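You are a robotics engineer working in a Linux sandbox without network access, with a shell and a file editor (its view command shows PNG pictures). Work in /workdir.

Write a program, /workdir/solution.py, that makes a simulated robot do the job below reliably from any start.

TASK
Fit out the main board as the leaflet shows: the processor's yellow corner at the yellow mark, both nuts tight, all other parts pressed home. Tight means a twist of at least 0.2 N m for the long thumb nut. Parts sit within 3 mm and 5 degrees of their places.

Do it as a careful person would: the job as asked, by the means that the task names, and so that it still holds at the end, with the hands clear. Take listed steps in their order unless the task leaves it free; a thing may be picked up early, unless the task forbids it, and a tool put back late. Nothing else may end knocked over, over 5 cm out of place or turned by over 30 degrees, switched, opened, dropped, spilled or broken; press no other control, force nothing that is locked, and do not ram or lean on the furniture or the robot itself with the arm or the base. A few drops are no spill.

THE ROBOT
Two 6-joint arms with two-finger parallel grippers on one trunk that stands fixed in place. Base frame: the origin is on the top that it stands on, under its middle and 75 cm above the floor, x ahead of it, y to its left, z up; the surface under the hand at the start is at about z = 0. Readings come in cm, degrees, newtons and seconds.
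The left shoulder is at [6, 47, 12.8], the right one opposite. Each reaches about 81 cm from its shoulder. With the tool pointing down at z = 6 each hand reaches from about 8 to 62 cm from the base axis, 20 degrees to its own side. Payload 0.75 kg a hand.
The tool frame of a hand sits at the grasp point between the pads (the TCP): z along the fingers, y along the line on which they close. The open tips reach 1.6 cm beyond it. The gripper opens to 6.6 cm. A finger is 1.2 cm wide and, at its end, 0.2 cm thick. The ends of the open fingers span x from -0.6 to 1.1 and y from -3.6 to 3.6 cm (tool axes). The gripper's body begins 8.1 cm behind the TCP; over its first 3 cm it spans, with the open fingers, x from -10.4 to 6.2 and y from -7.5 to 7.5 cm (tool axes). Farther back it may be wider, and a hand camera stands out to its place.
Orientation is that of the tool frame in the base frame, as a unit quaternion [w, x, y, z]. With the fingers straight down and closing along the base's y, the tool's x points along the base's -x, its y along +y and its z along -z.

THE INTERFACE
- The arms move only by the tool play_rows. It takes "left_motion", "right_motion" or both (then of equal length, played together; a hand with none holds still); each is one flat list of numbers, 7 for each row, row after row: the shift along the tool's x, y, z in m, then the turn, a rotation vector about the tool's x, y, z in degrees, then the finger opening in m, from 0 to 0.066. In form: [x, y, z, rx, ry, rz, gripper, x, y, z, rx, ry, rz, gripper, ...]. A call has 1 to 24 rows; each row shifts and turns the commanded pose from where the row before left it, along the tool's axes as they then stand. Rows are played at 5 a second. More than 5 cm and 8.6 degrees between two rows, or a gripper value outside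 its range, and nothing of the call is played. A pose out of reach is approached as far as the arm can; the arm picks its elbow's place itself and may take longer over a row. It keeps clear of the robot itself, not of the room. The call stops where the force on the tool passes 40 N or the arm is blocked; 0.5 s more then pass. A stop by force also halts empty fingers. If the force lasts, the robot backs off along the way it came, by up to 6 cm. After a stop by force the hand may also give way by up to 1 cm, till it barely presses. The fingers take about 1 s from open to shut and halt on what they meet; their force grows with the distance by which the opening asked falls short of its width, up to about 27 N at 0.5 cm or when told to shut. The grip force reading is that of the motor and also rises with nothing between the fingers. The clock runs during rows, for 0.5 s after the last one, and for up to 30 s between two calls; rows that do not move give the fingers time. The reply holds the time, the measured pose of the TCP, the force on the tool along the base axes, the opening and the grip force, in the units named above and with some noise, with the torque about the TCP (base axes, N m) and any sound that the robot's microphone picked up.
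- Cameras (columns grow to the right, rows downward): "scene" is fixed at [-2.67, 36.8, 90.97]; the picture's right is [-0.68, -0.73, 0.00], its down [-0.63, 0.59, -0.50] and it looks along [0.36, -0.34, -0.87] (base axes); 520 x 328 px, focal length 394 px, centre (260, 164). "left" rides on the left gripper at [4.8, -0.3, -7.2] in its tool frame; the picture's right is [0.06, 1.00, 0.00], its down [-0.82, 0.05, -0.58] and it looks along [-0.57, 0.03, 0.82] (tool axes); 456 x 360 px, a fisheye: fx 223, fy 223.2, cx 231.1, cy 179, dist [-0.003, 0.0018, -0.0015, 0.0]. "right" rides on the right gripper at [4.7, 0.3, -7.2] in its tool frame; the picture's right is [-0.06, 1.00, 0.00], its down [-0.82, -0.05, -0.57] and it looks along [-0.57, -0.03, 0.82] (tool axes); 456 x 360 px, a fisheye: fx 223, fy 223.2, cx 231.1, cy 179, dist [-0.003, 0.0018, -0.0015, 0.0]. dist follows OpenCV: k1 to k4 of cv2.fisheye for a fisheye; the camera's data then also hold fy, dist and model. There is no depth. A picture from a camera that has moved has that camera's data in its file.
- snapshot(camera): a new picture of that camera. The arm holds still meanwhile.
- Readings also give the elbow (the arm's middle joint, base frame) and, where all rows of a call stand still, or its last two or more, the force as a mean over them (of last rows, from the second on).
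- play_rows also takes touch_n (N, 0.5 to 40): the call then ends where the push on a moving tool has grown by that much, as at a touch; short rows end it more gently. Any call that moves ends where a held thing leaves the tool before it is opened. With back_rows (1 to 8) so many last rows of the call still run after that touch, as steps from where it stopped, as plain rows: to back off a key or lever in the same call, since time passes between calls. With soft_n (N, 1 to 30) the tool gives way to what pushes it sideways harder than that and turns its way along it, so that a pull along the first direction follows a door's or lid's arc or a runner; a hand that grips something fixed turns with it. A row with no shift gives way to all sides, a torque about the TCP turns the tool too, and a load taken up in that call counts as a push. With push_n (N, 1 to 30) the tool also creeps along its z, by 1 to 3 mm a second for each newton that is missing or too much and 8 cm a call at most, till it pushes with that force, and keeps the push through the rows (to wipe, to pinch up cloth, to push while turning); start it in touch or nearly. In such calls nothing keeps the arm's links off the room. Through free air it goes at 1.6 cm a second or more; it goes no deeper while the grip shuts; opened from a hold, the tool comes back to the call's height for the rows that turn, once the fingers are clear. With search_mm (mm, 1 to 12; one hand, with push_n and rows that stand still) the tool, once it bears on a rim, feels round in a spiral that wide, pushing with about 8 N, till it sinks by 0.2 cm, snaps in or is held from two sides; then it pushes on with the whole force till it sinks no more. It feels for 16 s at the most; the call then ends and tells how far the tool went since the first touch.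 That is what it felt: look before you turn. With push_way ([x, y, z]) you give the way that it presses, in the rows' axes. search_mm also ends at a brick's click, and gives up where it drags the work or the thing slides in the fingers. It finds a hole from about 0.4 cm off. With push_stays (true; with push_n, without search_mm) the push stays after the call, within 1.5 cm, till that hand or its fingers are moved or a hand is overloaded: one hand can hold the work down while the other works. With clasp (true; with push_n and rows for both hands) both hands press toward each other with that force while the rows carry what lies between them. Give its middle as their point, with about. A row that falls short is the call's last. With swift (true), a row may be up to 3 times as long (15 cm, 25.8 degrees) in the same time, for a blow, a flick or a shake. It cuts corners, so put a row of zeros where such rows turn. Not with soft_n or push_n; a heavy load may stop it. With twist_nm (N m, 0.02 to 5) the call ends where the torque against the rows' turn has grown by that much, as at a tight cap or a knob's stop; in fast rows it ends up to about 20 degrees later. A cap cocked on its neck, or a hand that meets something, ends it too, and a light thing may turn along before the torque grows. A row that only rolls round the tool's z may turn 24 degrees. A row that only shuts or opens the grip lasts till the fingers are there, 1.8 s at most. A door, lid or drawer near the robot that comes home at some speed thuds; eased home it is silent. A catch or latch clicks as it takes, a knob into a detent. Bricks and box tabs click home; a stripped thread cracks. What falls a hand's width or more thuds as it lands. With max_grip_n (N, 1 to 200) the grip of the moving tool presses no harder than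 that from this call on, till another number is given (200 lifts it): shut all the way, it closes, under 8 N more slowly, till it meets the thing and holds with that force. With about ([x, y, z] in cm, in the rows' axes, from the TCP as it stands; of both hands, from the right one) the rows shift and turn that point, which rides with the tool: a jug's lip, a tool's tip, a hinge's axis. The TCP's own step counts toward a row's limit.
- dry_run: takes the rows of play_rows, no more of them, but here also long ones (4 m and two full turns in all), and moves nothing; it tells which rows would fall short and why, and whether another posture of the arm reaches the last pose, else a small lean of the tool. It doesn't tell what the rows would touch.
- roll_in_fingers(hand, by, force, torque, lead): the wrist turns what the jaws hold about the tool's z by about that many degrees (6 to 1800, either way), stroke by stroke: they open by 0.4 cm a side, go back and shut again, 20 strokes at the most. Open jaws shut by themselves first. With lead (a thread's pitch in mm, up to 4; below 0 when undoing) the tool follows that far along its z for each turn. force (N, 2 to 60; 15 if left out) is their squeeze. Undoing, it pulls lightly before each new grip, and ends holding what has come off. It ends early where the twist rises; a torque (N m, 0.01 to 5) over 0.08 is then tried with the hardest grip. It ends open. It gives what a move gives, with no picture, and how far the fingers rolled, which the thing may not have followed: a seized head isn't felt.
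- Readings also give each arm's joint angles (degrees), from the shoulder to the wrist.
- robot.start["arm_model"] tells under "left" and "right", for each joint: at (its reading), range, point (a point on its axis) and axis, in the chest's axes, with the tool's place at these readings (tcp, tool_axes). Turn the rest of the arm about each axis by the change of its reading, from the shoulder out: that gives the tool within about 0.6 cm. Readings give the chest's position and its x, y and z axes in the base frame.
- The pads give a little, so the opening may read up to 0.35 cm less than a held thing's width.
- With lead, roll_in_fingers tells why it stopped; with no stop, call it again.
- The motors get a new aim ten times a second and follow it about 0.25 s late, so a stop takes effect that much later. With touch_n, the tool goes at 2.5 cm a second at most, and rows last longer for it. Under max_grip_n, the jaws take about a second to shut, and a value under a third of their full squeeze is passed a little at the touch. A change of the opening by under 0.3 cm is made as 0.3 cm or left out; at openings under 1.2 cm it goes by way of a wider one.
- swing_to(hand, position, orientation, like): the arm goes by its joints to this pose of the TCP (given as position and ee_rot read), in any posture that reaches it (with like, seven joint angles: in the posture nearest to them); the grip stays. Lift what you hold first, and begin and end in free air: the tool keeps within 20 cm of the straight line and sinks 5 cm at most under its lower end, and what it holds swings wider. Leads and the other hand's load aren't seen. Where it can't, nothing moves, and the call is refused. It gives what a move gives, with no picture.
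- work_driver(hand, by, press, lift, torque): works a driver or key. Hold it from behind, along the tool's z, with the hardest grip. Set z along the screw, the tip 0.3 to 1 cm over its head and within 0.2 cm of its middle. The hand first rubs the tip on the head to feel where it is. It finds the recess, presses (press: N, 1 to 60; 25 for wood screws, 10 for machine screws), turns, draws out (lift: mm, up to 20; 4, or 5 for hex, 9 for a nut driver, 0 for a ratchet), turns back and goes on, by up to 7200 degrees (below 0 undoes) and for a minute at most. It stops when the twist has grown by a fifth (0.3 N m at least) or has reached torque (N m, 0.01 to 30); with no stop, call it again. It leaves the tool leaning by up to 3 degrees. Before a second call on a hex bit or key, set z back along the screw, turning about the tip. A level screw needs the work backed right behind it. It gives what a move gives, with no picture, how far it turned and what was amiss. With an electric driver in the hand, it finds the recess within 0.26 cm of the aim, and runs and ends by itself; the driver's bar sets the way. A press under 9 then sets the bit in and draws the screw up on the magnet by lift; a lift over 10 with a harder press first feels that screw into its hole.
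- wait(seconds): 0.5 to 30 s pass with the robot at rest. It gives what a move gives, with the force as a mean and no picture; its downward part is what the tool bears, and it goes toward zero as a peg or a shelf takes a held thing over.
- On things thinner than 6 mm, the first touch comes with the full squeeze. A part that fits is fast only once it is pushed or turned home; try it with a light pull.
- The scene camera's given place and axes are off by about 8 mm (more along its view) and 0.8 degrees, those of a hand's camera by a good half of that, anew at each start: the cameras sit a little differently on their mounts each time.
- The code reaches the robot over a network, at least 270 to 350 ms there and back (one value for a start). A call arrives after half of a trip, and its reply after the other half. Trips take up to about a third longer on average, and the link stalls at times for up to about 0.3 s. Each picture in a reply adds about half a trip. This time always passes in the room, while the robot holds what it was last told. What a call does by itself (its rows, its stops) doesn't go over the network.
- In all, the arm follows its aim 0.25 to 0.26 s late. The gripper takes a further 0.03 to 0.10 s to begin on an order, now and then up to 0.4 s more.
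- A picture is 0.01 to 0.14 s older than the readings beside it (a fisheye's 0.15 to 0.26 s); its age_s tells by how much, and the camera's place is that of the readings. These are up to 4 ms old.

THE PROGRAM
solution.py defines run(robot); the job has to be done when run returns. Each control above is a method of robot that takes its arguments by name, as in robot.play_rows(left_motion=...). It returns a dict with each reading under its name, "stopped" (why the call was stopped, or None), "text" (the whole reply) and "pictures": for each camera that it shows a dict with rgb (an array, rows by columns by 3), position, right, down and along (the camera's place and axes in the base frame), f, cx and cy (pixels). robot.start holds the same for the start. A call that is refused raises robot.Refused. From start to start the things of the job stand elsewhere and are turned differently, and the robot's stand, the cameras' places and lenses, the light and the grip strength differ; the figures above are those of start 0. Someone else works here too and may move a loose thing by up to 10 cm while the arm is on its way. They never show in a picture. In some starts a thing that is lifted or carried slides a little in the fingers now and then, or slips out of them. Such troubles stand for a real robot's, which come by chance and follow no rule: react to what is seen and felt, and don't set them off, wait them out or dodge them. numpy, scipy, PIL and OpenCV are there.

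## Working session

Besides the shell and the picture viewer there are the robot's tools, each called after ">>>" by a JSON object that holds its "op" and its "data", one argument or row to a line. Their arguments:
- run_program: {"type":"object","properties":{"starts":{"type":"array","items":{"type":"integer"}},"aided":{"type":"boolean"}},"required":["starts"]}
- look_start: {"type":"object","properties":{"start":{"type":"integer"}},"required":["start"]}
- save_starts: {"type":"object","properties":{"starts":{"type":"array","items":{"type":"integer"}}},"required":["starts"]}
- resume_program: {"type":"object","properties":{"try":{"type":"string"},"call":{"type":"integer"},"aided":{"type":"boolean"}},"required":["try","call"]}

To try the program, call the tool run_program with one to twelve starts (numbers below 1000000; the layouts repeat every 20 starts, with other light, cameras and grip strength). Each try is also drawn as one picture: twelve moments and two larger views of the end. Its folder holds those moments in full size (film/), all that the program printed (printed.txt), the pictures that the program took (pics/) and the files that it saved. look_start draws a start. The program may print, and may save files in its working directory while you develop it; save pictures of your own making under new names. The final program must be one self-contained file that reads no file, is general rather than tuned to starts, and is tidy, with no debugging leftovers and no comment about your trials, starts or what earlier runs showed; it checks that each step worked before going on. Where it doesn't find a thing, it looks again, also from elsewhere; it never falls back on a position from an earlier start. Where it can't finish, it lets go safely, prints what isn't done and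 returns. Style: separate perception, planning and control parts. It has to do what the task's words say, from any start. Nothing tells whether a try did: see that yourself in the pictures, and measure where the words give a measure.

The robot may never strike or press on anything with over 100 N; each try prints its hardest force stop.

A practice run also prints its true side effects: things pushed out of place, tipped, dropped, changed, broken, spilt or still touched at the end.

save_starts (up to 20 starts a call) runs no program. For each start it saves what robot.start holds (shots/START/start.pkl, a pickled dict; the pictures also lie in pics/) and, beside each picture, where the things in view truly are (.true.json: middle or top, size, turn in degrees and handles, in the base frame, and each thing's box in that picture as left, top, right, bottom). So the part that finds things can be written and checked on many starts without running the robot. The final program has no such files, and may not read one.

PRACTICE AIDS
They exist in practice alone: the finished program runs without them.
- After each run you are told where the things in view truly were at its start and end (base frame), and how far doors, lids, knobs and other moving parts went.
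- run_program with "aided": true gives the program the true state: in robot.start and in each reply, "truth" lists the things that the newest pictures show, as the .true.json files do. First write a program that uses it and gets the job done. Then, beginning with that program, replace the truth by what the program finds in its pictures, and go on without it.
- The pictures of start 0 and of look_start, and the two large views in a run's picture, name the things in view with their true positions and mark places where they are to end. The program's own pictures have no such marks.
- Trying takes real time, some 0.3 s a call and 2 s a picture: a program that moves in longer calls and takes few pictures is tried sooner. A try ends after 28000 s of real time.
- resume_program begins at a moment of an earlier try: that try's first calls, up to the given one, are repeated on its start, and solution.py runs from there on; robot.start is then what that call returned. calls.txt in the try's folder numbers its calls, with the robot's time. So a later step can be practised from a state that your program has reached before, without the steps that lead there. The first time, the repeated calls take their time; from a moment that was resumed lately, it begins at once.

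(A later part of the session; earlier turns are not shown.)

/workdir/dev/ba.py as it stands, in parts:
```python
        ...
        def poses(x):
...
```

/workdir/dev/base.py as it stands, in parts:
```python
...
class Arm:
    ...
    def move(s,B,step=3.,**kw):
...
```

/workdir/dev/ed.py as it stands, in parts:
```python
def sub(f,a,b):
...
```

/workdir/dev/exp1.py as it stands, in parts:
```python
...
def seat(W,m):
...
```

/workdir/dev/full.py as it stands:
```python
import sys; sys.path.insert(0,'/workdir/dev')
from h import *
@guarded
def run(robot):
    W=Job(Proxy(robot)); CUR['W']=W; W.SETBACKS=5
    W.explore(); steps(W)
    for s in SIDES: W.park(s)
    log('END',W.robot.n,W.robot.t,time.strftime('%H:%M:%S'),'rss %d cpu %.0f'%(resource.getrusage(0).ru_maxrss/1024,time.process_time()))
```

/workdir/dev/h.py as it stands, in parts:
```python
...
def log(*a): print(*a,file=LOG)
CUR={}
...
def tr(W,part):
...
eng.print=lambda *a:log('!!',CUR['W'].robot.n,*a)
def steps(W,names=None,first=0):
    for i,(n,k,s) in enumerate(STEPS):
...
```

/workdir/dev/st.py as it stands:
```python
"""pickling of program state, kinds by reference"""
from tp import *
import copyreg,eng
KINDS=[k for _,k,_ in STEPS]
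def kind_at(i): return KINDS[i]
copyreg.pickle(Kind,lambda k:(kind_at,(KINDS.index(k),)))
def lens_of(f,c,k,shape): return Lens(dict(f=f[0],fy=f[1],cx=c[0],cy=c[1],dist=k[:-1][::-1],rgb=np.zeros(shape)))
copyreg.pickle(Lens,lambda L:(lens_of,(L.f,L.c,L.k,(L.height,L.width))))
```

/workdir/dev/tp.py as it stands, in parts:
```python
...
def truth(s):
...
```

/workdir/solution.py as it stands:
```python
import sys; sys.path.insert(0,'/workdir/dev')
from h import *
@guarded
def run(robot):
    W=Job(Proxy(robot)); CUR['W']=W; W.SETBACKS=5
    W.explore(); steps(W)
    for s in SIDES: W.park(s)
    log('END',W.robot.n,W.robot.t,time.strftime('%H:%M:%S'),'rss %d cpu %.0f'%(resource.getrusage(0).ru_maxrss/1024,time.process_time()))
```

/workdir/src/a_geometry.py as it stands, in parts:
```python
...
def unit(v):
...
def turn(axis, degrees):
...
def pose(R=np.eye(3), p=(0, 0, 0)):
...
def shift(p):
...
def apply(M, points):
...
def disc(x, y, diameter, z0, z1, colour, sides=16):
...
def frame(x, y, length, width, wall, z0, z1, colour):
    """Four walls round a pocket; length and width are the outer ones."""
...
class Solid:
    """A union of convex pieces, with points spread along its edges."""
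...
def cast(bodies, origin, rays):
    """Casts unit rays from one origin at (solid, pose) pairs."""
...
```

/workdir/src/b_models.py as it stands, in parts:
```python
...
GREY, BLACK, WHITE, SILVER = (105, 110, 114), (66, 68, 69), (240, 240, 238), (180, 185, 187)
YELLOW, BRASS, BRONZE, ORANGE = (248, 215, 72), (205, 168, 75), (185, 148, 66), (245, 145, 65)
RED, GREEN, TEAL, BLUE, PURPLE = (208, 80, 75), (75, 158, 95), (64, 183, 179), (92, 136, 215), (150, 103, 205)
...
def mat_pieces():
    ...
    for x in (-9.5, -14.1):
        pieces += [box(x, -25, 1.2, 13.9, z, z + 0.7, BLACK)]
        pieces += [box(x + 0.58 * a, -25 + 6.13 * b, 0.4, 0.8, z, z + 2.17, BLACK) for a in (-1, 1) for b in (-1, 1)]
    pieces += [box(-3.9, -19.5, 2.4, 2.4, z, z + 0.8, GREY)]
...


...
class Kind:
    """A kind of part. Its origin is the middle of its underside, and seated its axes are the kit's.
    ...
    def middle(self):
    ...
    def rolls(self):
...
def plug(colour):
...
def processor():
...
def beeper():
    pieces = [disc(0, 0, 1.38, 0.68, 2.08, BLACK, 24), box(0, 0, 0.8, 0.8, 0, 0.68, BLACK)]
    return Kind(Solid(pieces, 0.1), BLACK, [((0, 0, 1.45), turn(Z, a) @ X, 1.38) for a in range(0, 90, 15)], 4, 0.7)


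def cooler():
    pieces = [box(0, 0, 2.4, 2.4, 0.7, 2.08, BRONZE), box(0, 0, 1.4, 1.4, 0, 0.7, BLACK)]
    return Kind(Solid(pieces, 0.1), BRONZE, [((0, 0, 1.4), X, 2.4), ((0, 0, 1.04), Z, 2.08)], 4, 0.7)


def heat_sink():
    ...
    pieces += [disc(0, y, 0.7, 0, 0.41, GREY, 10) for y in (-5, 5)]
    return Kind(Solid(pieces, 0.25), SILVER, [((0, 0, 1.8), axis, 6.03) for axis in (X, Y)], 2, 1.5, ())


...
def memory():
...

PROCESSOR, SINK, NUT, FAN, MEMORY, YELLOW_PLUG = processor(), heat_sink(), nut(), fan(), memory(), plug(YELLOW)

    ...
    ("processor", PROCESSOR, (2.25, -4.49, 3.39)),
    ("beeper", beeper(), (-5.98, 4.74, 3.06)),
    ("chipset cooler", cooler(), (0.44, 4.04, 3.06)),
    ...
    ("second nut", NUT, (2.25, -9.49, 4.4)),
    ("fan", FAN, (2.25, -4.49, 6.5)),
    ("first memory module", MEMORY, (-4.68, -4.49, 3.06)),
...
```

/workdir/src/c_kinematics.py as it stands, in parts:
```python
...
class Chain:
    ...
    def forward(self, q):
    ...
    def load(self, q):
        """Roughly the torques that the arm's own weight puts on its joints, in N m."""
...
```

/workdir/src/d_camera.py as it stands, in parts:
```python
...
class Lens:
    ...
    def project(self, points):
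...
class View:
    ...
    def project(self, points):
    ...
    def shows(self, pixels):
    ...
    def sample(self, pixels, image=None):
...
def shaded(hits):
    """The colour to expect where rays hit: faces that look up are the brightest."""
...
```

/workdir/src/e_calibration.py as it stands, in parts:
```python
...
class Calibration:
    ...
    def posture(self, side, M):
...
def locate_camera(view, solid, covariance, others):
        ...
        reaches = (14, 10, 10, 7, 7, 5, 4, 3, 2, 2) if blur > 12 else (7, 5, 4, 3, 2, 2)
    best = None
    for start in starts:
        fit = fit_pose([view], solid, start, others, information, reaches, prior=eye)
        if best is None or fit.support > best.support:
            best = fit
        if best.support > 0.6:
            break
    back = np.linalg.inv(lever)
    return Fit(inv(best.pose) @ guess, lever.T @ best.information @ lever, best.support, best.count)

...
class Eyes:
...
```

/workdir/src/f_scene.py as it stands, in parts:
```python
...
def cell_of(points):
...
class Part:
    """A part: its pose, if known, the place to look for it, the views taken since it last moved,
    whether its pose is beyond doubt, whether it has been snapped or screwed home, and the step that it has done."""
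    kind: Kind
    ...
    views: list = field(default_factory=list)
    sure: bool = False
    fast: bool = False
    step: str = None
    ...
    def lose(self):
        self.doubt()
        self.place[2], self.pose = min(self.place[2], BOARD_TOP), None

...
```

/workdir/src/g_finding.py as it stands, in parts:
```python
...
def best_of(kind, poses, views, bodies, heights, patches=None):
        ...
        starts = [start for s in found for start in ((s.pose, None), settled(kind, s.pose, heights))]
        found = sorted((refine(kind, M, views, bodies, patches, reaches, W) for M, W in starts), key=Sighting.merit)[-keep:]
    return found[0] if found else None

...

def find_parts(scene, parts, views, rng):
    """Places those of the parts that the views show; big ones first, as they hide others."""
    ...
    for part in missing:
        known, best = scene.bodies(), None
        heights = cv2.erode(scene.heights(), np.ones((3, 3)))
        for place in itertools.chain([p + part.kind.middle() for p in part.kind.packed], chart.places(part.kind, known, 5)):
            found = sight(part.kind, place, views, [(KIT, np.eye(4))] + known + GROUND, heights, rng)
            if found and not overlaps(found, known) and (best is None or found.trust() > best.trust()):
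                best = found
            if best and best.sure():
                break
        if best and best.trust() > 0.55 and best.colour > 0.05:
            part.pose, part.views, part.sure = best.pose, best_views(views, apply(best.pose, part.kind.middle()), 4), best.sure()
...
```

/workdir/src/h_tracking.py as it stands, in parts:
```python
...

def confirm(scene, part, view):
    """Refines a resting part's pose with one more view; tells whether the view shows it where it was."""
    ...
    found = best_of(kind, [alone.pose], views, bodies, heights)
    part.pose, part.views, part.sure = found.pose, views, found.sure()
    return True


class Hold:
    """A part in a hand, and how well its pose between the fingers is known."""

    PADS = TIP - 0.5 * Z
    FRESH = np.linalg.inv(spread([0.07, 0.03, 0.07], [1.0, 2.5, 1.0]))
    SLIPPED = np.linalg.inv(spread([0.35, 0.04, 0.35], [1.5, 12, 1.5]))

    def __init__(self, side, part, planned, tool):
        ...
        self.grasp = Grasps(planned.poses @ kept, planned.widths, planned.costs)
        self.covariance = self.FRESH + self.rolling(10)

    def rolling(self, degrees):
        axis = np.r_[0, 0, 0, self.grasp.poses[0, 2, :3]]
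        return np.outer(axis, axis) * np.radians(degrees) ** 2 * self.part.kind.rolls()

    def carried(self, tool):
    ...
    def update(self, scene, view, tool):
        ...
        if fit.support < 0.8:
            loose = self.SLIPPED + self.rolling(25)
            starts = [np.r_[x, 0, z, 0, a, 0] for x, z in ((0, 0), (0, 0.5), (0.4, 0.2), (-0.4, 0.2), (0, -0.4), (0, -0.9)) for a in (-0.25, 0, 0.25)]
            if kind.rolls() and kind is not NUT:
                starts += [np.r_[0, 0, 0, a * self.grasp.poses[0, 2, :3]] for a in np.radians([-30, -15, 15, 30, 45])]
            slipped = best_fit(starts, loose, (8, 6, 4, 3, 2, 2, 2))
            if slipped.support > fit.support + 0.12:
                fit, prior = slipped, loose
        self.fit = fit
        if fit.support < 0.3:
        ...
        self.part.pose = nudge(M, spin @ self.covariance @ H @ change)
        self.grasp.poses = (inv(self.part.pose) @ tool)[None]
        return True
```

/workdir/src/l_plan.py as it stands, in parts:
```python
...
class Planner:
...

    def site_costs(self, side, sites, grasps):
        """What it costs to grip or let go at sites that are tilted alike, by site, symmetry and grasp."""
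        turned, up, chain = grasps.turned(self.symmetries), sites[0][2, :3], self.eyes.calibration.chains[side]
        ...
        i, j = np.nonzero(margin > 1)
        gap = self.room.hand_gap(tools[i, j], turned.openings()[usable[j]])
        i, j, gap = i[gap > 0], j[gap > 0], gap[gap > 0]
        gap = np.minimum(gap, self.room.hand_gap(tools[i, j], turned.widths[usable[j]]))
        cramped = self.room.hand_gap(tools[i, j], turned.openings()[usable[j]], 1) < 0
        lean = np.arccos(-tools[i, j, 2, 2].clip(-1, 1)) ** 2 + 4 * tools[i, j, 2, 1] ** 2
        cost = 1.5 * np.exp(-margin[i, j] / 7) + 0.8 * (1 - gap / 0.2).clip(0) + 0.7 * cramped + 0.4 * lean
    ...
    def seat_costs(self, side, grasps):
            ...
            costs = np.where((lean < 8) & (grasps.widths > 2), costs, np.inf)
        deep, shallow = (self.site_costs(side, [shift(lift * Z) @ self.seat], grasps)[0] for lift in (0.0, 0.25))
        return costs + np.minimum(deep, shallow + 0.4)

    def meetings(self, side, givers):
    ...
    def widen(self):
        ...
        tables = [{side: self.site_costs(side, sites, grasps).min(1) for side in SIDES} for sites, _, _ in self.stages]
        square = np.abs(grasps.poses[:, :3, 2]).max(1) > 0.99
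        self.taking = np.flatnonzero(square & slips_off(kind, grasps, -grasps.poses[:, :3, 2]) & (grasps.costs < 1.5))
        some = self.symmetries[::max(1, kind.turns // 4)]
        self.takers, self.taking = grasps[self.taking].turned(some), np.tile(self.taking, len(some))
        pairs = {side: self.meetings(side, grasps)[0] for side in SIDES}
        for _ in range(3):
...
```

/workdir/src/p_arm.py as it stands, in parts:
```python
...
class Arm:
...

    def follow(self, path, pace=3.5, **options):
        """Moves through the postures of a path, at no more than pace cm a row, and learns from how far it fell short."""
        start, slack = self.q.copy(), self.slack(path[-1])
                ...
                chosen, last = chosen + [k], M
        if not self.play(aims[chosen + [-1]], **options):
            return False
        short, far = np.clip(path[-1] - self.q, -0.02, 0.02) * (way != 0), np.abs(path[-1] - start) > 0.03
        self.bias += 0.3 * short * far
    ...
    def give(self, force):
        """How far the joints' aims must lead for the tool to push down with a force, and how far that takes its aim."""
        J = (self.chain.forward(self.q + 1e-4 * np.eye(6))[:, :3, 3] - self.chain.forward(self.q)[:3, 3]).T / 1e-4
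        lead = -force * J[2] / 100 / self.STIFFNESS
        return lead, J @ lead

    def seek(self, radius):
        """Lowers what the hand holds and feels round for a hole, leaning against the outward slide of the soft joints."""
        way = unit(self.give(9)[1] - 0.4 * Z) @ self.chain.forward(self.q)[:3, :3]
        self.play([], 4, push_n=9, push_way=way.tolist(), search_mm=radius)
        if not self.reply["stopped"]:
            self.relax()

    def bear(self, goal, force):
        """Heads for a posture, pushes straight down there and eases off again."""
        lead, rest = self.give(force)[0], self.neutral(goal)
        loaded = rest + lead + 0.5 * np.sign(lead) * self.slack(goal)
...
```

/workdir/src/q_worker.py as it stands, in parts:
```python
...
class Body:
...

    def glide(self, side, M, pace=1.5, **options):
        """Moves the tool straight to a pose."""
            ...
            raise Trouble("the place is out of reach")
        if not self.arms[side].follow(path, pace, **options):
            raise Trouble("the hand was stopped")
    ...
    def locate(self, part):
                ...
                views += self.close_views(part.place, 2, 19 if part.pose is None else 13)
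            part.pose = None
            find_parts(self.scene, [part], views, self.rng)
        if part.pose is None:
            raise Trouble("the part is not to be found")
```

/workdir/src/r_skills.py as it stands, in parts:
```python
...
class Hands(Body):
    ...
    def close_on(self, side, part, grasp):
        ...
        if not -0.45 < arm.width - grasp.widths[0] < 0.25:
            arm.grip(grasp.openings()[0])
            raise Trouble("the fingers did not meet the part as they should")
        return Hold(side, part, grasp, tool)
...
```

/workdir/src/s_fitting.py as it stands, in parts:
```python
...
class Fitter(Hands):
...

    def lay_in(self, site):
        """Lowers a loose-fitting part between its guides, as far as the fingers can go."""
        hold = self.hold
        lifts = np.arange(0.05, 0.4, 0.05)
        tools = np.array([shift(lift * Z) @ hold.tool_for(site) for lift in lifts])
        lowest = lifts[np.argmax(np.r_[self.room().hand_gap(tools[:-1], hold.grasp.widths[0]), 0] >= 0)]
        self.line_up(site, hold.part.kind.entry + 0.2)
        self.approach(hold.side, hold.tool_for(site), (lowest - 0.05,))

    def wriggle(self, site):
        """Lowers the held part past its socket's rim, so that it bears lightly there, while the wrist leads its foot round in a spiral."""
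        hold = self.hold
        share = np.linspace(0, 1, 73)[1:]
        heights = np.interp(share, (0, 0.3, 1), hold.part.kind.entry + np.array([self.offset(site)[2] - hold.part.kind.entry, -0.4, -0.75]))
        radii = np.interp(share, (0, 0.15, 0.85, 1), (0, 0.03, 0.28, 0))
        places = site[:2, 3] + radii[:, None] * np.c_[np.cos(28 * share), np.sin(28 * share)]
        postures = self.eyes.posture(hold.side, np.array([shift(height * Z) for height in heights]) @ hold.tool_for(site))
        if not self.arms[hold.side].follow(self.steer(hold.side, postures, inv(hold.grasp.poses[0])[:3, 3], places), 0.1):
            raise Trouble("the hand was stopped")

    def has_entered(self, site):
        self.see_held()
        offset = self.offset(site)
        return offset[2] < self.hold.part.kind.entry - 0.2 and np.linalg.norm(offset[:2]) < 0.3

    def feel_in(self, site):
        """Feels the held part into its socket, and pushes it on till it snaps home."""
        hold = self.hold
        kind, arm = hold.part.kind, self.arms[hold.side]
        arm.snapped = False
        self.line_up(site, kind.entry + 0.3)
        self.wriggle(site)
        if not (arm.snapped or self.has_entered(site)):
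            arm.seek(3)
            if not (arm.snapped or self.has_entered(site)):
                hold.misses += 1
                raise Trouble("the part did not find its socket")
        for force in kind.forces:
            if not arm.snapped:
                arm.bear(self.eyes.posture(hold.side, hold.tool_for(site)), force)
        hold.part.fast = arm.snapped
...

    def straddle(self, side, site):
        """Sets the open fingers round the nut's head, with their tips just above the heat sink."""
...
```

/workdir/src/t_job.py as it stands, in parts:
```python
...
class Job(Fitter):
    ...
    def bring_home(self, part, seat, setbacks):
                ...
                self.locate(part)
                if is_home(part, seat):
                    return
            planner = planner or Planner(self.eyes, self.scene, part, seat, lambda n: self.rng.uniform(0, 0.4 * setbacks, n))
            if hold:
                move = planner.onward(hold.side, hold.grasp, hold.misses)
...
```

View /workdir/v/a.png

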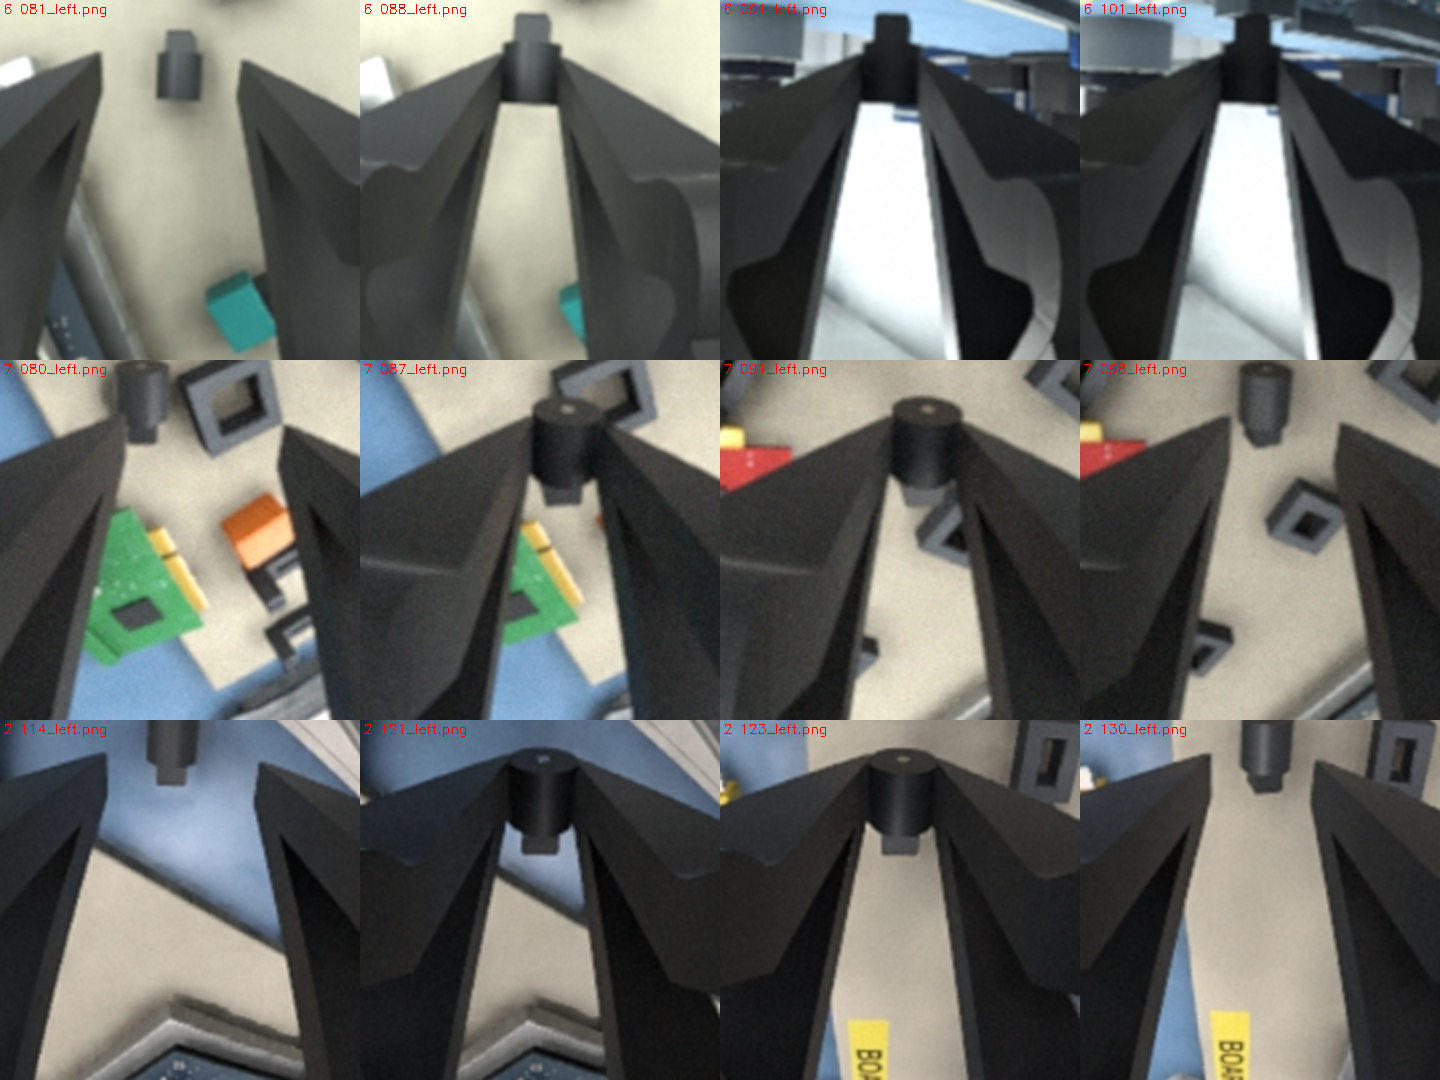

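```bash
cd /workdir/dev; cat ed.py; cat > p1.py <<'E'
from ed import sub
sub('b_models','''    pieces = [disc(0, 0, 1.38, 0.68, 2.08, BLACK, 24), box(0, 0, 0.8, 0.8, 0, 0.68, BLACK)]
''','''    pieces = [disc(0, 0, 1.38, 0.68, 2.08, BLACK, 24), box(0, 0, 0.8, 0.8, 0, 0.68, BLACK)]
''')
sub('b_models','''    pieces = [box(0, 0, 2.4, 2.4, 0.7, 2.08, BRONZE), box(0, 0, 1.4, 1.4, 0, 0.7, BLACK)]
    return Kind(Solid(pieces, 0.1), BRONZE,''','''    pieces = [box(0, 0, 2.4, 2.4, 0.7, 1.0, BRONZE), box(0, 0, 1.4, 1.4, 0, 0.7, BLACK), box(0, 0, 2.3, 2.3, 1.0, 2.02, BORE)]
    pieces += [box(x, y, 0.26, 0.26, 1.0, 2.08, BRONZE) for x, y in itertools.product(np.linspace(-1.07, 1.07, 6), repeat=2)]
    return Kind(Solid(pieces), BRONZE,''')
sub('b_models','''YELLOW, BRASS, BRONZE, ORANGE = (248, 215, 72), (205, 168, 75), (185, 148, 66), (245, 145, 65)''','''YELLOW, BRASS, BRONZE, BORE, ORANGE = (248, 215, 72), (205, 168, 75), (185, 148, 66), (110, 85, 35), (245, 145, 65)''')
sub('b_models','''for axis in (X, Y)], 2, 1.5, ())''','''for axis in (X, Y)], 2, 1.5, (5,))''')
sub('b_models','''PROCESSOR, SINK, NUT, FAN, MEMORY, YELLOW_PLUG = processor(), heat_sink(), nut(), fan(), memory(), plug(YELLOW)''','''PROCESSOR, BEEPER, SINK, NUT, MEMORY, YELLOW_PLUG = processor(), beeper(), heat_sink(), nut(), memory(), plug(YELLOW)''')
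sub('b_models','''("beeper", beeper(),''','''("beeper", BEEPER,''')
sub('b_models','''("fan", FAN,''','''("fan", fan(),''')
sub('f_scene','''    """A part: its pose, if known, the place to look for it, the views taken since it last moved,
    whether its pose is beyond doubt, whether it has been snapped or screwed home, and the step that it has done."""''','''    """What is known of a part.

    pose: None while it is missing. place: where to look for it. views: those taken since it last moved.
    hints: poses that it may well have. ghosts: places where it seemed to be, and the fingers met nothing.
    sure: its pose is beyond doubt. fast: it has been snapped or screwed home. step: the step that it has done."""''')
sub('f_scene','''    sure: bool = False
''','''    hints: dict = field(default_factory=dict)
    ghosts: list = field(default_factory=list)
    sure: bool = False
''')
sub('f_scene','''        self.place[2], self.pose = min(self.place[2], BOARD_TOP), None''','''        self.place[2], self.hints["last"], self.pose = min(self.place[2], BOARD_TOP), self.pose, None''')
sub('g_finding','''        found = sorted((refine(kind, M, views, bodies, patches, reaches, W) for M, W in starts), key=Sighting.merit)[-keep:]
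''','''        found = [refine(kind, M, views, bodies, patches, reaches, W) for M, W in starts]
        for sighting in found:
            outline = apply(sighting.pose, looks_of(kind).outline + kind.middle())
            gaps = outline[:, 2] - heights[cell_of(outline)]
            sighting.edges *= 0.5 if np.quantile(gaps, 0.1) < -0.3 else 0.8 if gaps.min() > 0.6 else 1
        found = sorted(found, key=Sighting.merit)[-keep:]
''')
sub('g_finding','''def find_parts(scene, parts, views, rng):''','''def sightings(scene, part, chart, views, rng):
    """Sightings of a part: at its hints, at the places made for it, and where the chart shows its colour."""
    kind, known = part.kind, scene.bodies()
    bodies, heights = [(KIT, np.eye(4))] + known + GROUND, cv2.erode(scene.heights(), np.ones((3, 3)))
    for M in part.hints.values():
        near = best_views(views, apply(M, kind.middle()), 5)
        yield best_of(kind, [M], near, bodies, heights) if near else None
    for place in itertools.chain([p + kind.middle() for p in kind.packed], chart.places(kind, known, 5)):
        yield sight(kind, place, views, bodies, heights, rng)


def find_parts(scene, parts, views, rng):''')
sub('g_finding','''        known, best = scene.bodies(), None
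        heights = cv2.erode(scene.heights(), np.ones((3, 3)))
        for place in itertools.chain([p + part.kind.middle() for p in part.kind.packed], chart.places(part.kind, known, 5)):
            found = sight(part.kind, place, views, [(KIT, np.eye(4))] + known + GROUND, heights, rng)
            if found and not overlaps(found, known) and (best is None or found.trust() > best.trust()):
                best = found
            if best and best.sure():
                break
''','''        best = None
        for found in filter(None, sightings(scene, part, chart, views, rng)):
            found.edges *= 0.75 ** sum(np.linalg.norm(ghost - apply(found.pose, part.kind.middle())) < 0.7 for ghost in part.ghosts)
            if not overlaps(found, scene.bodies()) and (best is None or found.trust() > best.trust()):
                best = found
            if best and best.sure() and best.trust() > 0.88:
                break
''')
sub('h_tracking','''def confirm(scene, part, view):''','''ROLLS = np.arange(0, 90, 5)


def roll_misfits(view, M, bodies):
    """How badly the picture matches the beeper's square foot, for each of some turns about its round body's axis."""
    count, eye, foot = 64, view.pose[:3, 3], apply(M, 0.4 * Z)
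    points = square(foot, facing(unit(foot - eye)), 1.3, count)
    pixels, rays = view.project(points), unit(points - eye).reshape(-1, 3)
    free = view.shows(pixels).ravel()
    seen, ramps = view.sample(pixels).reshape(-1, 3)[free], np.indices((count, count)).reshape(2, -1).T / count
    behind = np.c_[np.ones(len(rays)), ramps, shaded(cast(bodies, eye, rays))[:, 0] / 200]
    misfits = np.zeros(len(ROLLS))
    for k, roll in enumerate(ROLLS if free.sum() > 400 else []):
        hits = cast([(BEEPER.solid, M @ pose(turn(Z, roll)))], eye, rays)
        own = (hits.body == 0)[:, None]
        layers = np.c_[own, hits.normal, ~own * behind].reshape(count, count, -1)
        layers = cv2.GaussianBlur(layers, (0, 0), np.linalg.norm(foot - eye) / view.lens.f[0] / 0.04)
        layers = np.dstack([layers, *np.gradient(layers[..., 0]), cv2.Laplacian(layers[..., 0].copy(), -1)]).reshape(len(rays), -1)[free]
        misfits[k] = np.log(np.mean((seen - layers @ np.linalg.lstsq(layers, seen, rcond=1e-5)[0]) ** 2) + 4)
    return misfits - misfits.min()


def confirm(scene, part, view):''')
sub('h_tracking','''    part.pose, part.views, part.sure = found.pose, views, found.sure()
    return True
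''','''    part.pose, part.views, part.sure = found.pose, views, found.sure()
    square_up(scene, part)
    return True


def square_up(scene, part):
    """Settles how a resting beeper is turned about its axis."""
    if part.kind is BEEPER:
        misfits = sum(roll_misfits(view, part.pose, surroundings(scene, part)) for view in part.views)
        part.pose = part.pose @ pose(turn(Z, (ROLLS[misfits.argmin()] + 45) % 90 - 45))
''')
sub('h_tracking','''        self.covariance = self.FRESH + self.rolling(10)

    def rolling(self, degrees):
        axis = np.r_[0, 0, 0, self.grasp.poses[0, 2, :3]]
        return np.outer(axis, axis) * np.radians(degrees) ** 2 * self.part.kind.rolls()
''','''        self.covariance, self.misfits = self.FRESH, 0.1 * (1 - np.cos(np.radians(4 * ROLLS)))

    def weigh_rolls(self, misfits):
        """Adds to what speaks against each turn of a beeper about its axis, and takes the best turn as the true one."""
        self.misfits = 0.8 * self.misfits + misfits
        best = self.misfits.argmin()
        self.misfits = np.roll(self.misfits, -best)
        self.grasp.poses = pose(turn(Z, 45 - (ROLLS[best] + 45) % 90)) @ self.grasp.poses

    def miss(self):
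        """Notes that the part did not go into its socket."""
        self.misses += 1
        if self.part.kind is BEEPER:
            self.weigh_rolls(0.3 * (1 + np.cos(np.radians(4 * ROLLS))) ** 4 / 16)
''')
sub('h_tracking','''            loose = self.SLIPPED + self.rolling(25)
            starts = [np.r_[x, 0, z, 0, a, 0] for x, z in ((0, 0), (0, 0.5), (0.4, 0.2), (-0.4, 0.2), (0, -0.4), (0, -0.9)) for a in (-0.25, 0, 0.25)]
            if kind.rolls() and kind is not NUT:
                starts += [np.r_[0, 0, 0, a * self.grasp.poses[0, 2, :3]] for a in np.radians([-30, -15, 15, 30, 45])]
            slipped = best_fit(starts, loose, (8, 6, 4, 3, 2, 2, 2))
            if slipped.support > fit.support + 0.12:
                fit, prior = slipped, loose
''','''            starts = [np.r_[x, 0, z, 0, a, 0] for x, z in ((0, 0), (0, 0.5), (0.4, 0.2), (-0.4, 0.2), (0, -0.4), (0, -0.9)) for a in (-0.25, 0, 0.25)]
            slipped = best_fit(starts, self.SLIPPED, (8, 6, 4, 3, 2, 2, 2))
            if slipped.support > max(fit.support + 0.12, 0.5):
                fit, prior = slipped, self.SLIPPED
''')
sub('h_tracking','''        self.grasp.poses = (inv(self.part.pose) @ tool)[None]
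        return True''','''        self.grasp.poses = (inv(self.part.pose) @ tool)[None]
        if kind is BEEPER:
            self.weigh_rolls(roll_misfits(view, self.part.pose, bodies))
            self.part.pose = self.carried(tool)
        return True''')
sub('k_grasps','''    if kind.rolls() and kind is not NUT:''','''    if kind is BEEPER:''')
sub('l_plan','''        gap = self.room.hand_gap(tools[i, j], turned.openings()[usable[j]])
        i, j, gap = i[gap > 0], j[gap > 0], gap[gap > 0]
        gap = np.minimum(gap, self.room.hand_gap(tools[i, j], turned.widths[usable[j]]))
        cramped = self.room.hand_gap(tools[i, j], turned.openings()[usable[j]], 1) < 0
''','''        gap = self.room.hand_gap(tools[i, j], turned.openings()[usable[j]], -squeeze)
        i, j, gap = i[gap > 0], j[gap > 0], gap[gap > 0]
        gap = np.minimum(gap, self.room.hand_gap(tools[i, j], turned.widths[usable[j]], -squeeze))
        cramped = self.room.hand_gap(tools[i, j], turned.openings()[usable[j]], 1) < 0
''')
sub('l_plan','''    def site_costs(self, side, sites, grasps):
        """What it costs to grip or let go at sites that are tilted alike, by site, symmetry and grasp."""''','''    def site_costs(self, side, sites, grasps, squeeze=0):
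        """What it costs to grip or let go at sites that are tilted alike, by site, symmetry and grasp.

        squeeze: by how many grades the margins round the hand may shrink."""''')
sub('l_plan','''        deep, shallow = (self.site_costs(side, [shift(lift * Z) @ self.seat], grasps)[0] for lift in (0.0, 0.25))
        return costs + np.minimum(deep, shallow + 0.4)
''','''        ways = [(0.0, 0, 0.0), (0.25, 0, 0.4)]
        if len(grasps) == 1:
            ways.append((0.6 if self.kind is PROCESSOR else 0.3, 1, 1.0))
        return costs + np.min([self.site_costs(side, [shift(lift * Z) @ self.seat], grasps, squeeze)[0] + extra
                               for lift, squeeze, extra in ways], axis=0)
''')
sub('l_plan','''        square = np.abs(grasps.poses[:, :3, 2]).max(1) > 0.99
        self.taking = np.flatnonzero(square & slips_off''','''        firm = (np.abs(grasps.poses[:, :3, 2]).max(1) > 0.99) & (kind is not PROCESSOR)
        self.taking = np.flatnonzero(firm & slips_off''')
sub('l_plan','''        pairs = {side: self.meetings(side, grasps)[0] for side in SIDES}''','''        pairs = {side: self.meetings(side, grasps)[0] if len(self.takers) else np.zeros((len(grasps), 0)) for side in SIDES}''')
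sub('p_arm','''    def follow(self, path, pace=3.5, **options):
        """Moves through the postures of a path, at no more than pace cm a row, and learns from how far it fell short."""''','''    def follow(self, path, pace=3.5, free=True):
        """Moves through the postures of a path, at no more than pace cm a row; in free air it learns from how far it fell short."""''')
sub('p_arm','''        if not self.play(aims[chosen + [-1]], **options):
            return False
        short, far = np.clip(path[-1] - self.q, -0.02, 0.02) * (way != 0), np.abs''','''        if not self.play(aims[chosen + [-1]]):
            return False
        short, far = np.clip(path[-1] - self.q, -0.02, 0.02) * (way != 0) * free, np.abs''')
sub('p_arm','''        """How far the joints' aims must lead for the tool to push down with a force, and how far that takes its aim."""
        J = (self.chain.forward(self.q + 1e-4 * np.eye(6))[:, :3, 3] - self.chain.forward(self.q)[:3, 3]).T / 1e-4
        lead = -force * J[2] / 100 / self.STIFFNESS
        return lead, J @ lead

    def seek(self, radius):
        """Lowers what the hand holds and feels round for a hole, leaning against the outward slide of the soft joints."""
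        way = unit(self.give(9)[1] - 0.4 * Z) @ self.chain.forward(self.q)[:3, :3]
        self.play([], 4, push_n=9, push_way=way.tolist(), search_mm=radius)
        if not self.reply["stopped"]:
            self.relax()
''','''        """How far the joints' aims must lead for the fingertips to push straight down with a force."""
        heights = (self.chain.forward(self.q + 1e-4 * np.eye(7, 6)) @ [*TIP, 1])[:, 2]
        return force * (heights[6] - heights[:6]) / 1e-2 / self.STIFFNESS
''')
sub('p_arm','''self.give(force)[0], self.neutral(goal)''','''self.give(force), self.neutral(goal)''')
sub('q_worker','''    def glide(self, side, M, pace=1.5, **options):''','''    def glide(self, side, M, pace=1.5):''')
sub('q_worker','''follow(path, pace, **options):''','''follow(path, pace):''')
sub('q_worker','''            part.pose = None
            find_parts(self.scene, [part], views, self.rng)
''','''            if part.pose is not None:
                part.lose()
            find_parts(self.scene, [part], views, self.rng)
''')
sub('r_skills','''            arm.grip(grasp.openings()[0])
            raise Trouble("the fingers did not meet''','''            if arm.width < 0.2:
                part.ghosts.append(part.middle())
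            arm.grip(grasp.openings()[0])
            raise Trouble("the fingers did not meet''')
s=open('/workdir/src/s_fitting.py').read()
a=s.index('    def lay_in('); b=s.index('    def straddle(')
s=s[:a]+'''    def lay_in(self, site):
        """Lowers a loose-fitting part between its guides, as far as the fingers can go."""
        hold = self.hold
        lifts = np.arange(0.05, 0.65, 0.05)
        tools = np.array([shift(lift * Z) @ hold.tool_for(site) for lift in lifts])
        lowest = lifts[np.argmax(np.r_[self.room().hand_gap(tools[:-1], hold.grasp.widths[0]), 0] >= 0)]
        self.line_up(site, max(hold.part.kind.entry, lowest) + 0.2)
        self.approach(hold.side, hold.tool_for(site), (lowest - 0.05,))

    def wriggle(self, site, radius, force):
        """Lets the held part bear lightly on its socket's rim, while the wrist leads its foot round in a spiral."""
        hold = self.hold
        arm, share = self.arms[hold.side], np.linspace(0, 1, 73)[1:]
        heights = np.interp(share, (0, 0.1), (self.offset(site)[2], min(hold.part.kind.entry - 0.05, self.offset(site)[2])))
        radii = np.interp(share, (0.15, 0.25, 0.88, 1), (0, 0.05, radius, 0))
        places = site[:2, 3] + radii[:, None] * np.c_[np.cos(28 * share), np.sin(28 * share)]
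        postures = self.eyes.posture(hold.side, np.array([shift(height * Z) for height in heights]) @ hold.tool_for(site))
        postures = self.steer(hold.side, postures, inv(hold.grasp.poses[0])[:3, 3], places)
        if not arm.follow(postures + np.outer(np.interp(share, (0.1, 0.25), (0, force)), arm.give(1)), 0.1, free=False):
            raise Trouble("the hand was stopped")

    def is_in(self, site, height):
        """Looks whether the held part stands upright in its socket, with its foot below a height over its seat."""
        self.see_held()
        offset = self.offset(site)
        return offset[2] < height and np.linalg.norm(offset[:2]) < 0.3 and self.hold.part.pose[2, 2] > 0.98

    def feel_in(self, site):
        """Feels the held part into its socket and pushes it on; tells whether it may be let go."""
        hold = self.hold
        kind, arm = hold.part.kind, self.arms[hold.side]
        arm.snapped = False
        self.line_up(site, kind.entry + 0.3)
        for radius, force in ((0.22, 3), (0.32, 5)):
            self.wriggle(site, radius, force)
            if arm.snapped or self.is_in(site, kind.entry - 0.18):
                break
        else:
            return False
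        for force in kind.forces:
            if not arm.snapped:
                arm.bear(self.eyes.posture(hold.side, hold.tool_for(site)), force)
        return arm.snapped or kind is NUT or self.is_in(site, kind.entry - 0.25)

    def put_in(self, site):
        hold = self.hold
        side, part = hold.side, hold.part
        part.hints["seat"] = site
        self.hover_over(site, part.kind.entry + 1.5)
        if part.kind is PROCESSOR:
            self.lay_in(site)
        elif not self.feel_in(site):
            hold.miss()
            raise Trouble("the part did not find its socket")
        if part.kind is NUT:
            self.screw_on(side, part, site)
        else:
            self.release()
        self.withdraw(side, part, site)

    def withdraw(self, side, part, site):
        """Takes the hand off a part at its seat and checks on the part; one that has snapped in and not popped out again is home."""
        self.rise(side, HOVER)
        if self.arms[side].snapped and part.kind not in (PROCESSOR, SINK, NUT):
            part.pose, part.fast, part.sure = site, True, True
        else:
            self.see_resting(side, part)

    def fasten(self, part, move):
        """Screws or presses home a part that stands loose in its socket."""
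        side, arm, target = move.side, self.arms[move.side], move.site @ move.grasp.poses[0]
        arm.opening, arm.snapped = NUT_OPENING if part.kind is NUT else 0.0, False
        self.travel(side, self.eyes.posture(side, shift(HOVER * Z) @ target))
        self.see_resting(side, part)
        part.doubt()
        if part.kind is NUT:
            self.approach(side, target, (2.0, 1.0, 0.3))
            self.screw_on(side, part, move.site)
        else:
            height = part.pose[2, 3] - move.site[2, 3]
            self.approach(side, target, (height + 0.7, height + 0.15))
            self.trim(side, shift(-TIP), target @ shift(TIP))
            for force in part.kind.forces + (part.kind.forces[-1] + 6,):
                if not arm.snapped:
                    arm.bear(self.eyes.posture(side, target), force)
        self.withdraw(side, part, move.site)

'''+s[b:]
open('/workdir/src/s_fitting.py','w').write(s)
sub('t_job','''                if is_home(part, seat):
                    return
''','''                if is_home(part, seat):
                    return
                square_up(self.scene, part)
''')
sub('h_tracking','''    if part.kind is BEEPER:
        misfits = sum(''','''    if part.kind is BEEPER and part.views:
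        misfits = sum(''')
E
python3 p1.py; sed -i '/wrap(Arm,.seek./d; s/wrap(Fitter,.wriggle.,lambda W,s:/wrap(Fitter,"wriggle",lambda W,s,*a:/; s/lambda W,r,s:log(.   wriggled/lambda W,r,s,*a:log('"'"'   wriggled/' h.py; grep -n "wriggle" h.py; grep -n "FAN" ../src/*.py *.py | head
```

```text
def sub(f,a,b):
    f='/workdir/src/'+f if not f.startswith('/') else f
    s=open(f).read(); assert s.count(a)>=1,(f,a); open(f,'w').write(s.replace(a,b))
83:wrap(Fitter,"wriggle",lambda W,s,*a:log('   wriggle from',_held()),lambda W,r,s,*a:log('   wriggled to',_held(),W.arms[W.hold.side].snapped))
../src/b_models.py:179:PROCESSOR, SINK, NUT, FAN, MEMORY, YELLOW_PLUG = processor(), heat_sink(), nut(), fan(), memory(), plug(YELLOW)
../src/b_models.py:195:    ("fan", FAN, (2.25, -4.49, 6.5)),
p1.py:11:sub('b_models','''PROCESSOR, SINK, NUT, FAN, MEMORY, YELLOW_PLUG = processor(), heat_sink(), nut(), fan(), memory(), plug(YELLOW)''','''PROCESSOR, BEEPER, SINK, NUT, MEMORY, YELLOW_PLUG = processor(), beeper(), heat_sink(), nut(), memory(), plug(YELLOW)''')
p1.py:13:sub('b_models','''("fan", FAN,''','''("fan", fan(),''')Traceback (most recent call last):
  File "/workdir/dev/p1.py", line 2, in <module>
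    sub('b_models','''    pieces = [disc(0, 0, 1.38, 0.68, 2.08, BLACK, 24), box(0, 0, 0.8, 0.8, 0, 0.68, BLACK)]
    ~~~^^^^^^^^^^^^^^^^^^^^^^^^^^^^^^^^^^^^^^^^^^^^^^^^^^^^^^^^^^^^^^^^^^^^^^^^^^^^^^^^^^^^^^^^^^^^^^^^^^^^^^^^^^
    ''','''    pieces = [disc(0, 0, 1.38, 0.68, 2.08, BLACK, 24), box(0, 0, 0.8, 0.8, 0, 0.68, BLACK)]
    ^^^^^^^^^^^^^^^^^^^^^^^^^^^^^^^^^^^^^^^^^^^^^^^^^^^^^^^^^^^^^^^^^^^^^^^^^^^^^^^^^^^^^^^^^^^^^^^^^^
    ''')
    ^^^^
  File "/workdir/dev/ed.py", line 3, in sub
    s=open(f).read(); assert s.count(a)>=1,(f,a); open(f,'w').write(s.replace(a,b))
      ~~~~^^^
FileNotFoundError: [Errno 2] No such file or directory: '/workdir/src/b_models'
```

```bash
cd /workdir/dev; cat > ed.py <<'E'
def sub(f,a,b):
    f='/workdir/src/'+f if not f.startswith('/') else f
    f=f if f.endswith('.py') else f+'.py'
    s=open(f).read()
    if a not in s: print('MISSING',f,a[:70]); return
    open(f,'w').write(s.replace(a,b))
E
python3 p1.py
cat > t24.py <<'E'
import os; os.chdir('/tmp'); import sys; sys.path.insert(0,'/workdir/dev')
from h import *
import glob
fs=sorted(glob.glob(f'/workdir/runs/{sys.argv[1]}_start*/cp_0.pkl'))
for f in fs[int(sys.argv[2])::2]:
    s=int(f.split('start')[1].split('/')[0]); W,n,x=pickle.load(open(f,'rb')); T=truth(s); out=[]
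    V=x.get('views') or list({id(v):v for p in W.scene.parts for v in p.views}.values()); t=time.time()
    W.scene.parts=[Part(k) for _,k,_ in STEPS]; tr_={}
    _b=eng.sightings
    def sg(scene,part,*a):
        for g in _b(scene,part,*a):
            if g: tr_.setdefault(part,[]).append((min([np.linalg.norm(apply(g.pose,g.kind.middle())-c) for kk,c,_ in T if kk is g.kind]+[99]),g.trust()))
            yield g
    eng.sightings=sg; find_parts(W.scene,W.scene.parts,V,W.rng); eng.sightings=_b
    for p in W.scene.parts:
        if p.pose is None: out.append(NAME[p.kind]+' MISSING'); continue
        m=p.middle(); d=min([np.linalg.norm(m-c) for kk,c,_ in T if kk is p.kind]+[99])
        if not p.sure or 0.2<d<99 or p.kind is STEPS[2][1] or any(e>1 and e<99 and q>0.6 for e,q in tr_[p]): out.append(f"{NAME[p.kind][:8]} {p.sure} d{d:.2f} "+' '.join(f'{"*"*int(e<1)}{q:.2f}' for e,q in tr_[p]))
    print(s,len(V),round(time.time()-t),out)
E
python3 t24.py 022 0 & python3 t24.py 022 1; wait
```

```text
2 17 21 ['chipset  True d0.08 *0.82 0.27 0.24', 'nut True d0.06 -0.87 *0.34 0.61 *0.78 0.39 0.31 *0.81', 'memory m False d0.11 *0.56 *0.52 0.43 *0.57', 'memory m False d0.16 *0.27 *0.56 0.51']
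6 17 21 ['chipset  True d0.06 *0.72 0.26 0.36', 'purple m False d0.58 *0.69 *0.71 *0.66', 'memory m False d0.09 *0.65 *0.59 *0.59 *0.61', 'memory m False d0.07 *0.25 *0.60 *0.60', 'green ca False d0.07 -0.68 *0.72 *0.63 0.39']
9 17 18 ['chipset  False d0.03 *0.72 0.35 0.19 0.23', 'memory m True d0.49 *0.67 *0.62 *0.74 0.40 *0.66', 'memory m False d0.05 *0.67 *0.36 *0.64']
1 18 23 ['chipset  True d0.07 *0.75 0.28 0.17 *0.68', 'memory m False d0.19 *0.63 *0.61 *0.61', 'memory m False d0.09 *0.07 *0.63 *0.63']
4 17 16 ['chipset  True d0.08 *0.92', 'memory m False d0.74 *0.62 *0.57 *0.63 0.44', 'memory m False d0.07 *0.37 *0.60 0.47']
7 17 25 ['chipset  True d0.09 *0.74 0.24 0.19', 'memory m False d0.09 *0.61 *0.58 *0.61 *0.57 0.02', 'memory m False d0.07 *0.38 *0.58 *0.58 0.03']
```

```bash
cd /workdir/dev; cat > p2.py <<'E'
from ed import sub
sub('b_models','''        pieces += [box(x, -25, 1.2, 13.9, z, z + 0.7, BLACK)]
''','''        pieces += frame(x, -25, 1.2, 13.9, 0.45, z, z + 0.7, BLACK)
''')
sub('/workdir/dev/t24.py','''W.scene.parts=[Part(k) for _,k,_ in STEPS]''','''W.scene.parts=[Part(k) for _,k,_ in STEPS]; W.scene.floor=Scene().floor''')
sub('/workdir/dev/h.py','''def steps(W,''','''_fp=eng.find_parts
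def fp2(scene,parts,views,rng):
    if len(parts)>1: pickle.dump(views,open('views.pkl','wb'))
    _fp(scene,parts,views,rng)
    if len(parts)==1: p=parts[0]; log('   find',len(views),'views',None if p.pose is None else (p.middle().round(2),p.pose[2,:3].round(2),p.sure,tr(CUR['W'],p)))
eng.find_parts=fp2
def steps(W,''')
E
python3 p2.py; python3 t24.py 022 0 | cut -c1-250 & python3 t24.py 022 1 | cut -c1-250; wait; cp full.py ../solution.py
```

```text
2 17 19 ['chipset  True d0.08 *0.82 0.27 0.24', 'nut True d0.06 -0.87 *0.34 0.61 *0.78 0.39 0.31 *0.81']
6 17 20 ['chipset  True d0.06 *0.72 0.22 0.35', 'purple m False d0.12 *0.69 *0.54 *0.69', 'green ca False d0.07 -0.68 *0.72 *0.68 0.43']
9 17 19 ['chipset  False d0.03 *0.72 0.35 0.19 0.12', 'white plug MISSING']
1 18 20 ['chipset  True d0.07 *0.75 0.30 0.14 *0.68']
4 17 14 ['chipset  True d0.08 *0.92']
7 17 27 ['chipset  True d0.09 *0.74 0.26 0.20', 'orange m True d0.07 *0.83 0.61 *0.83 0.37']
```

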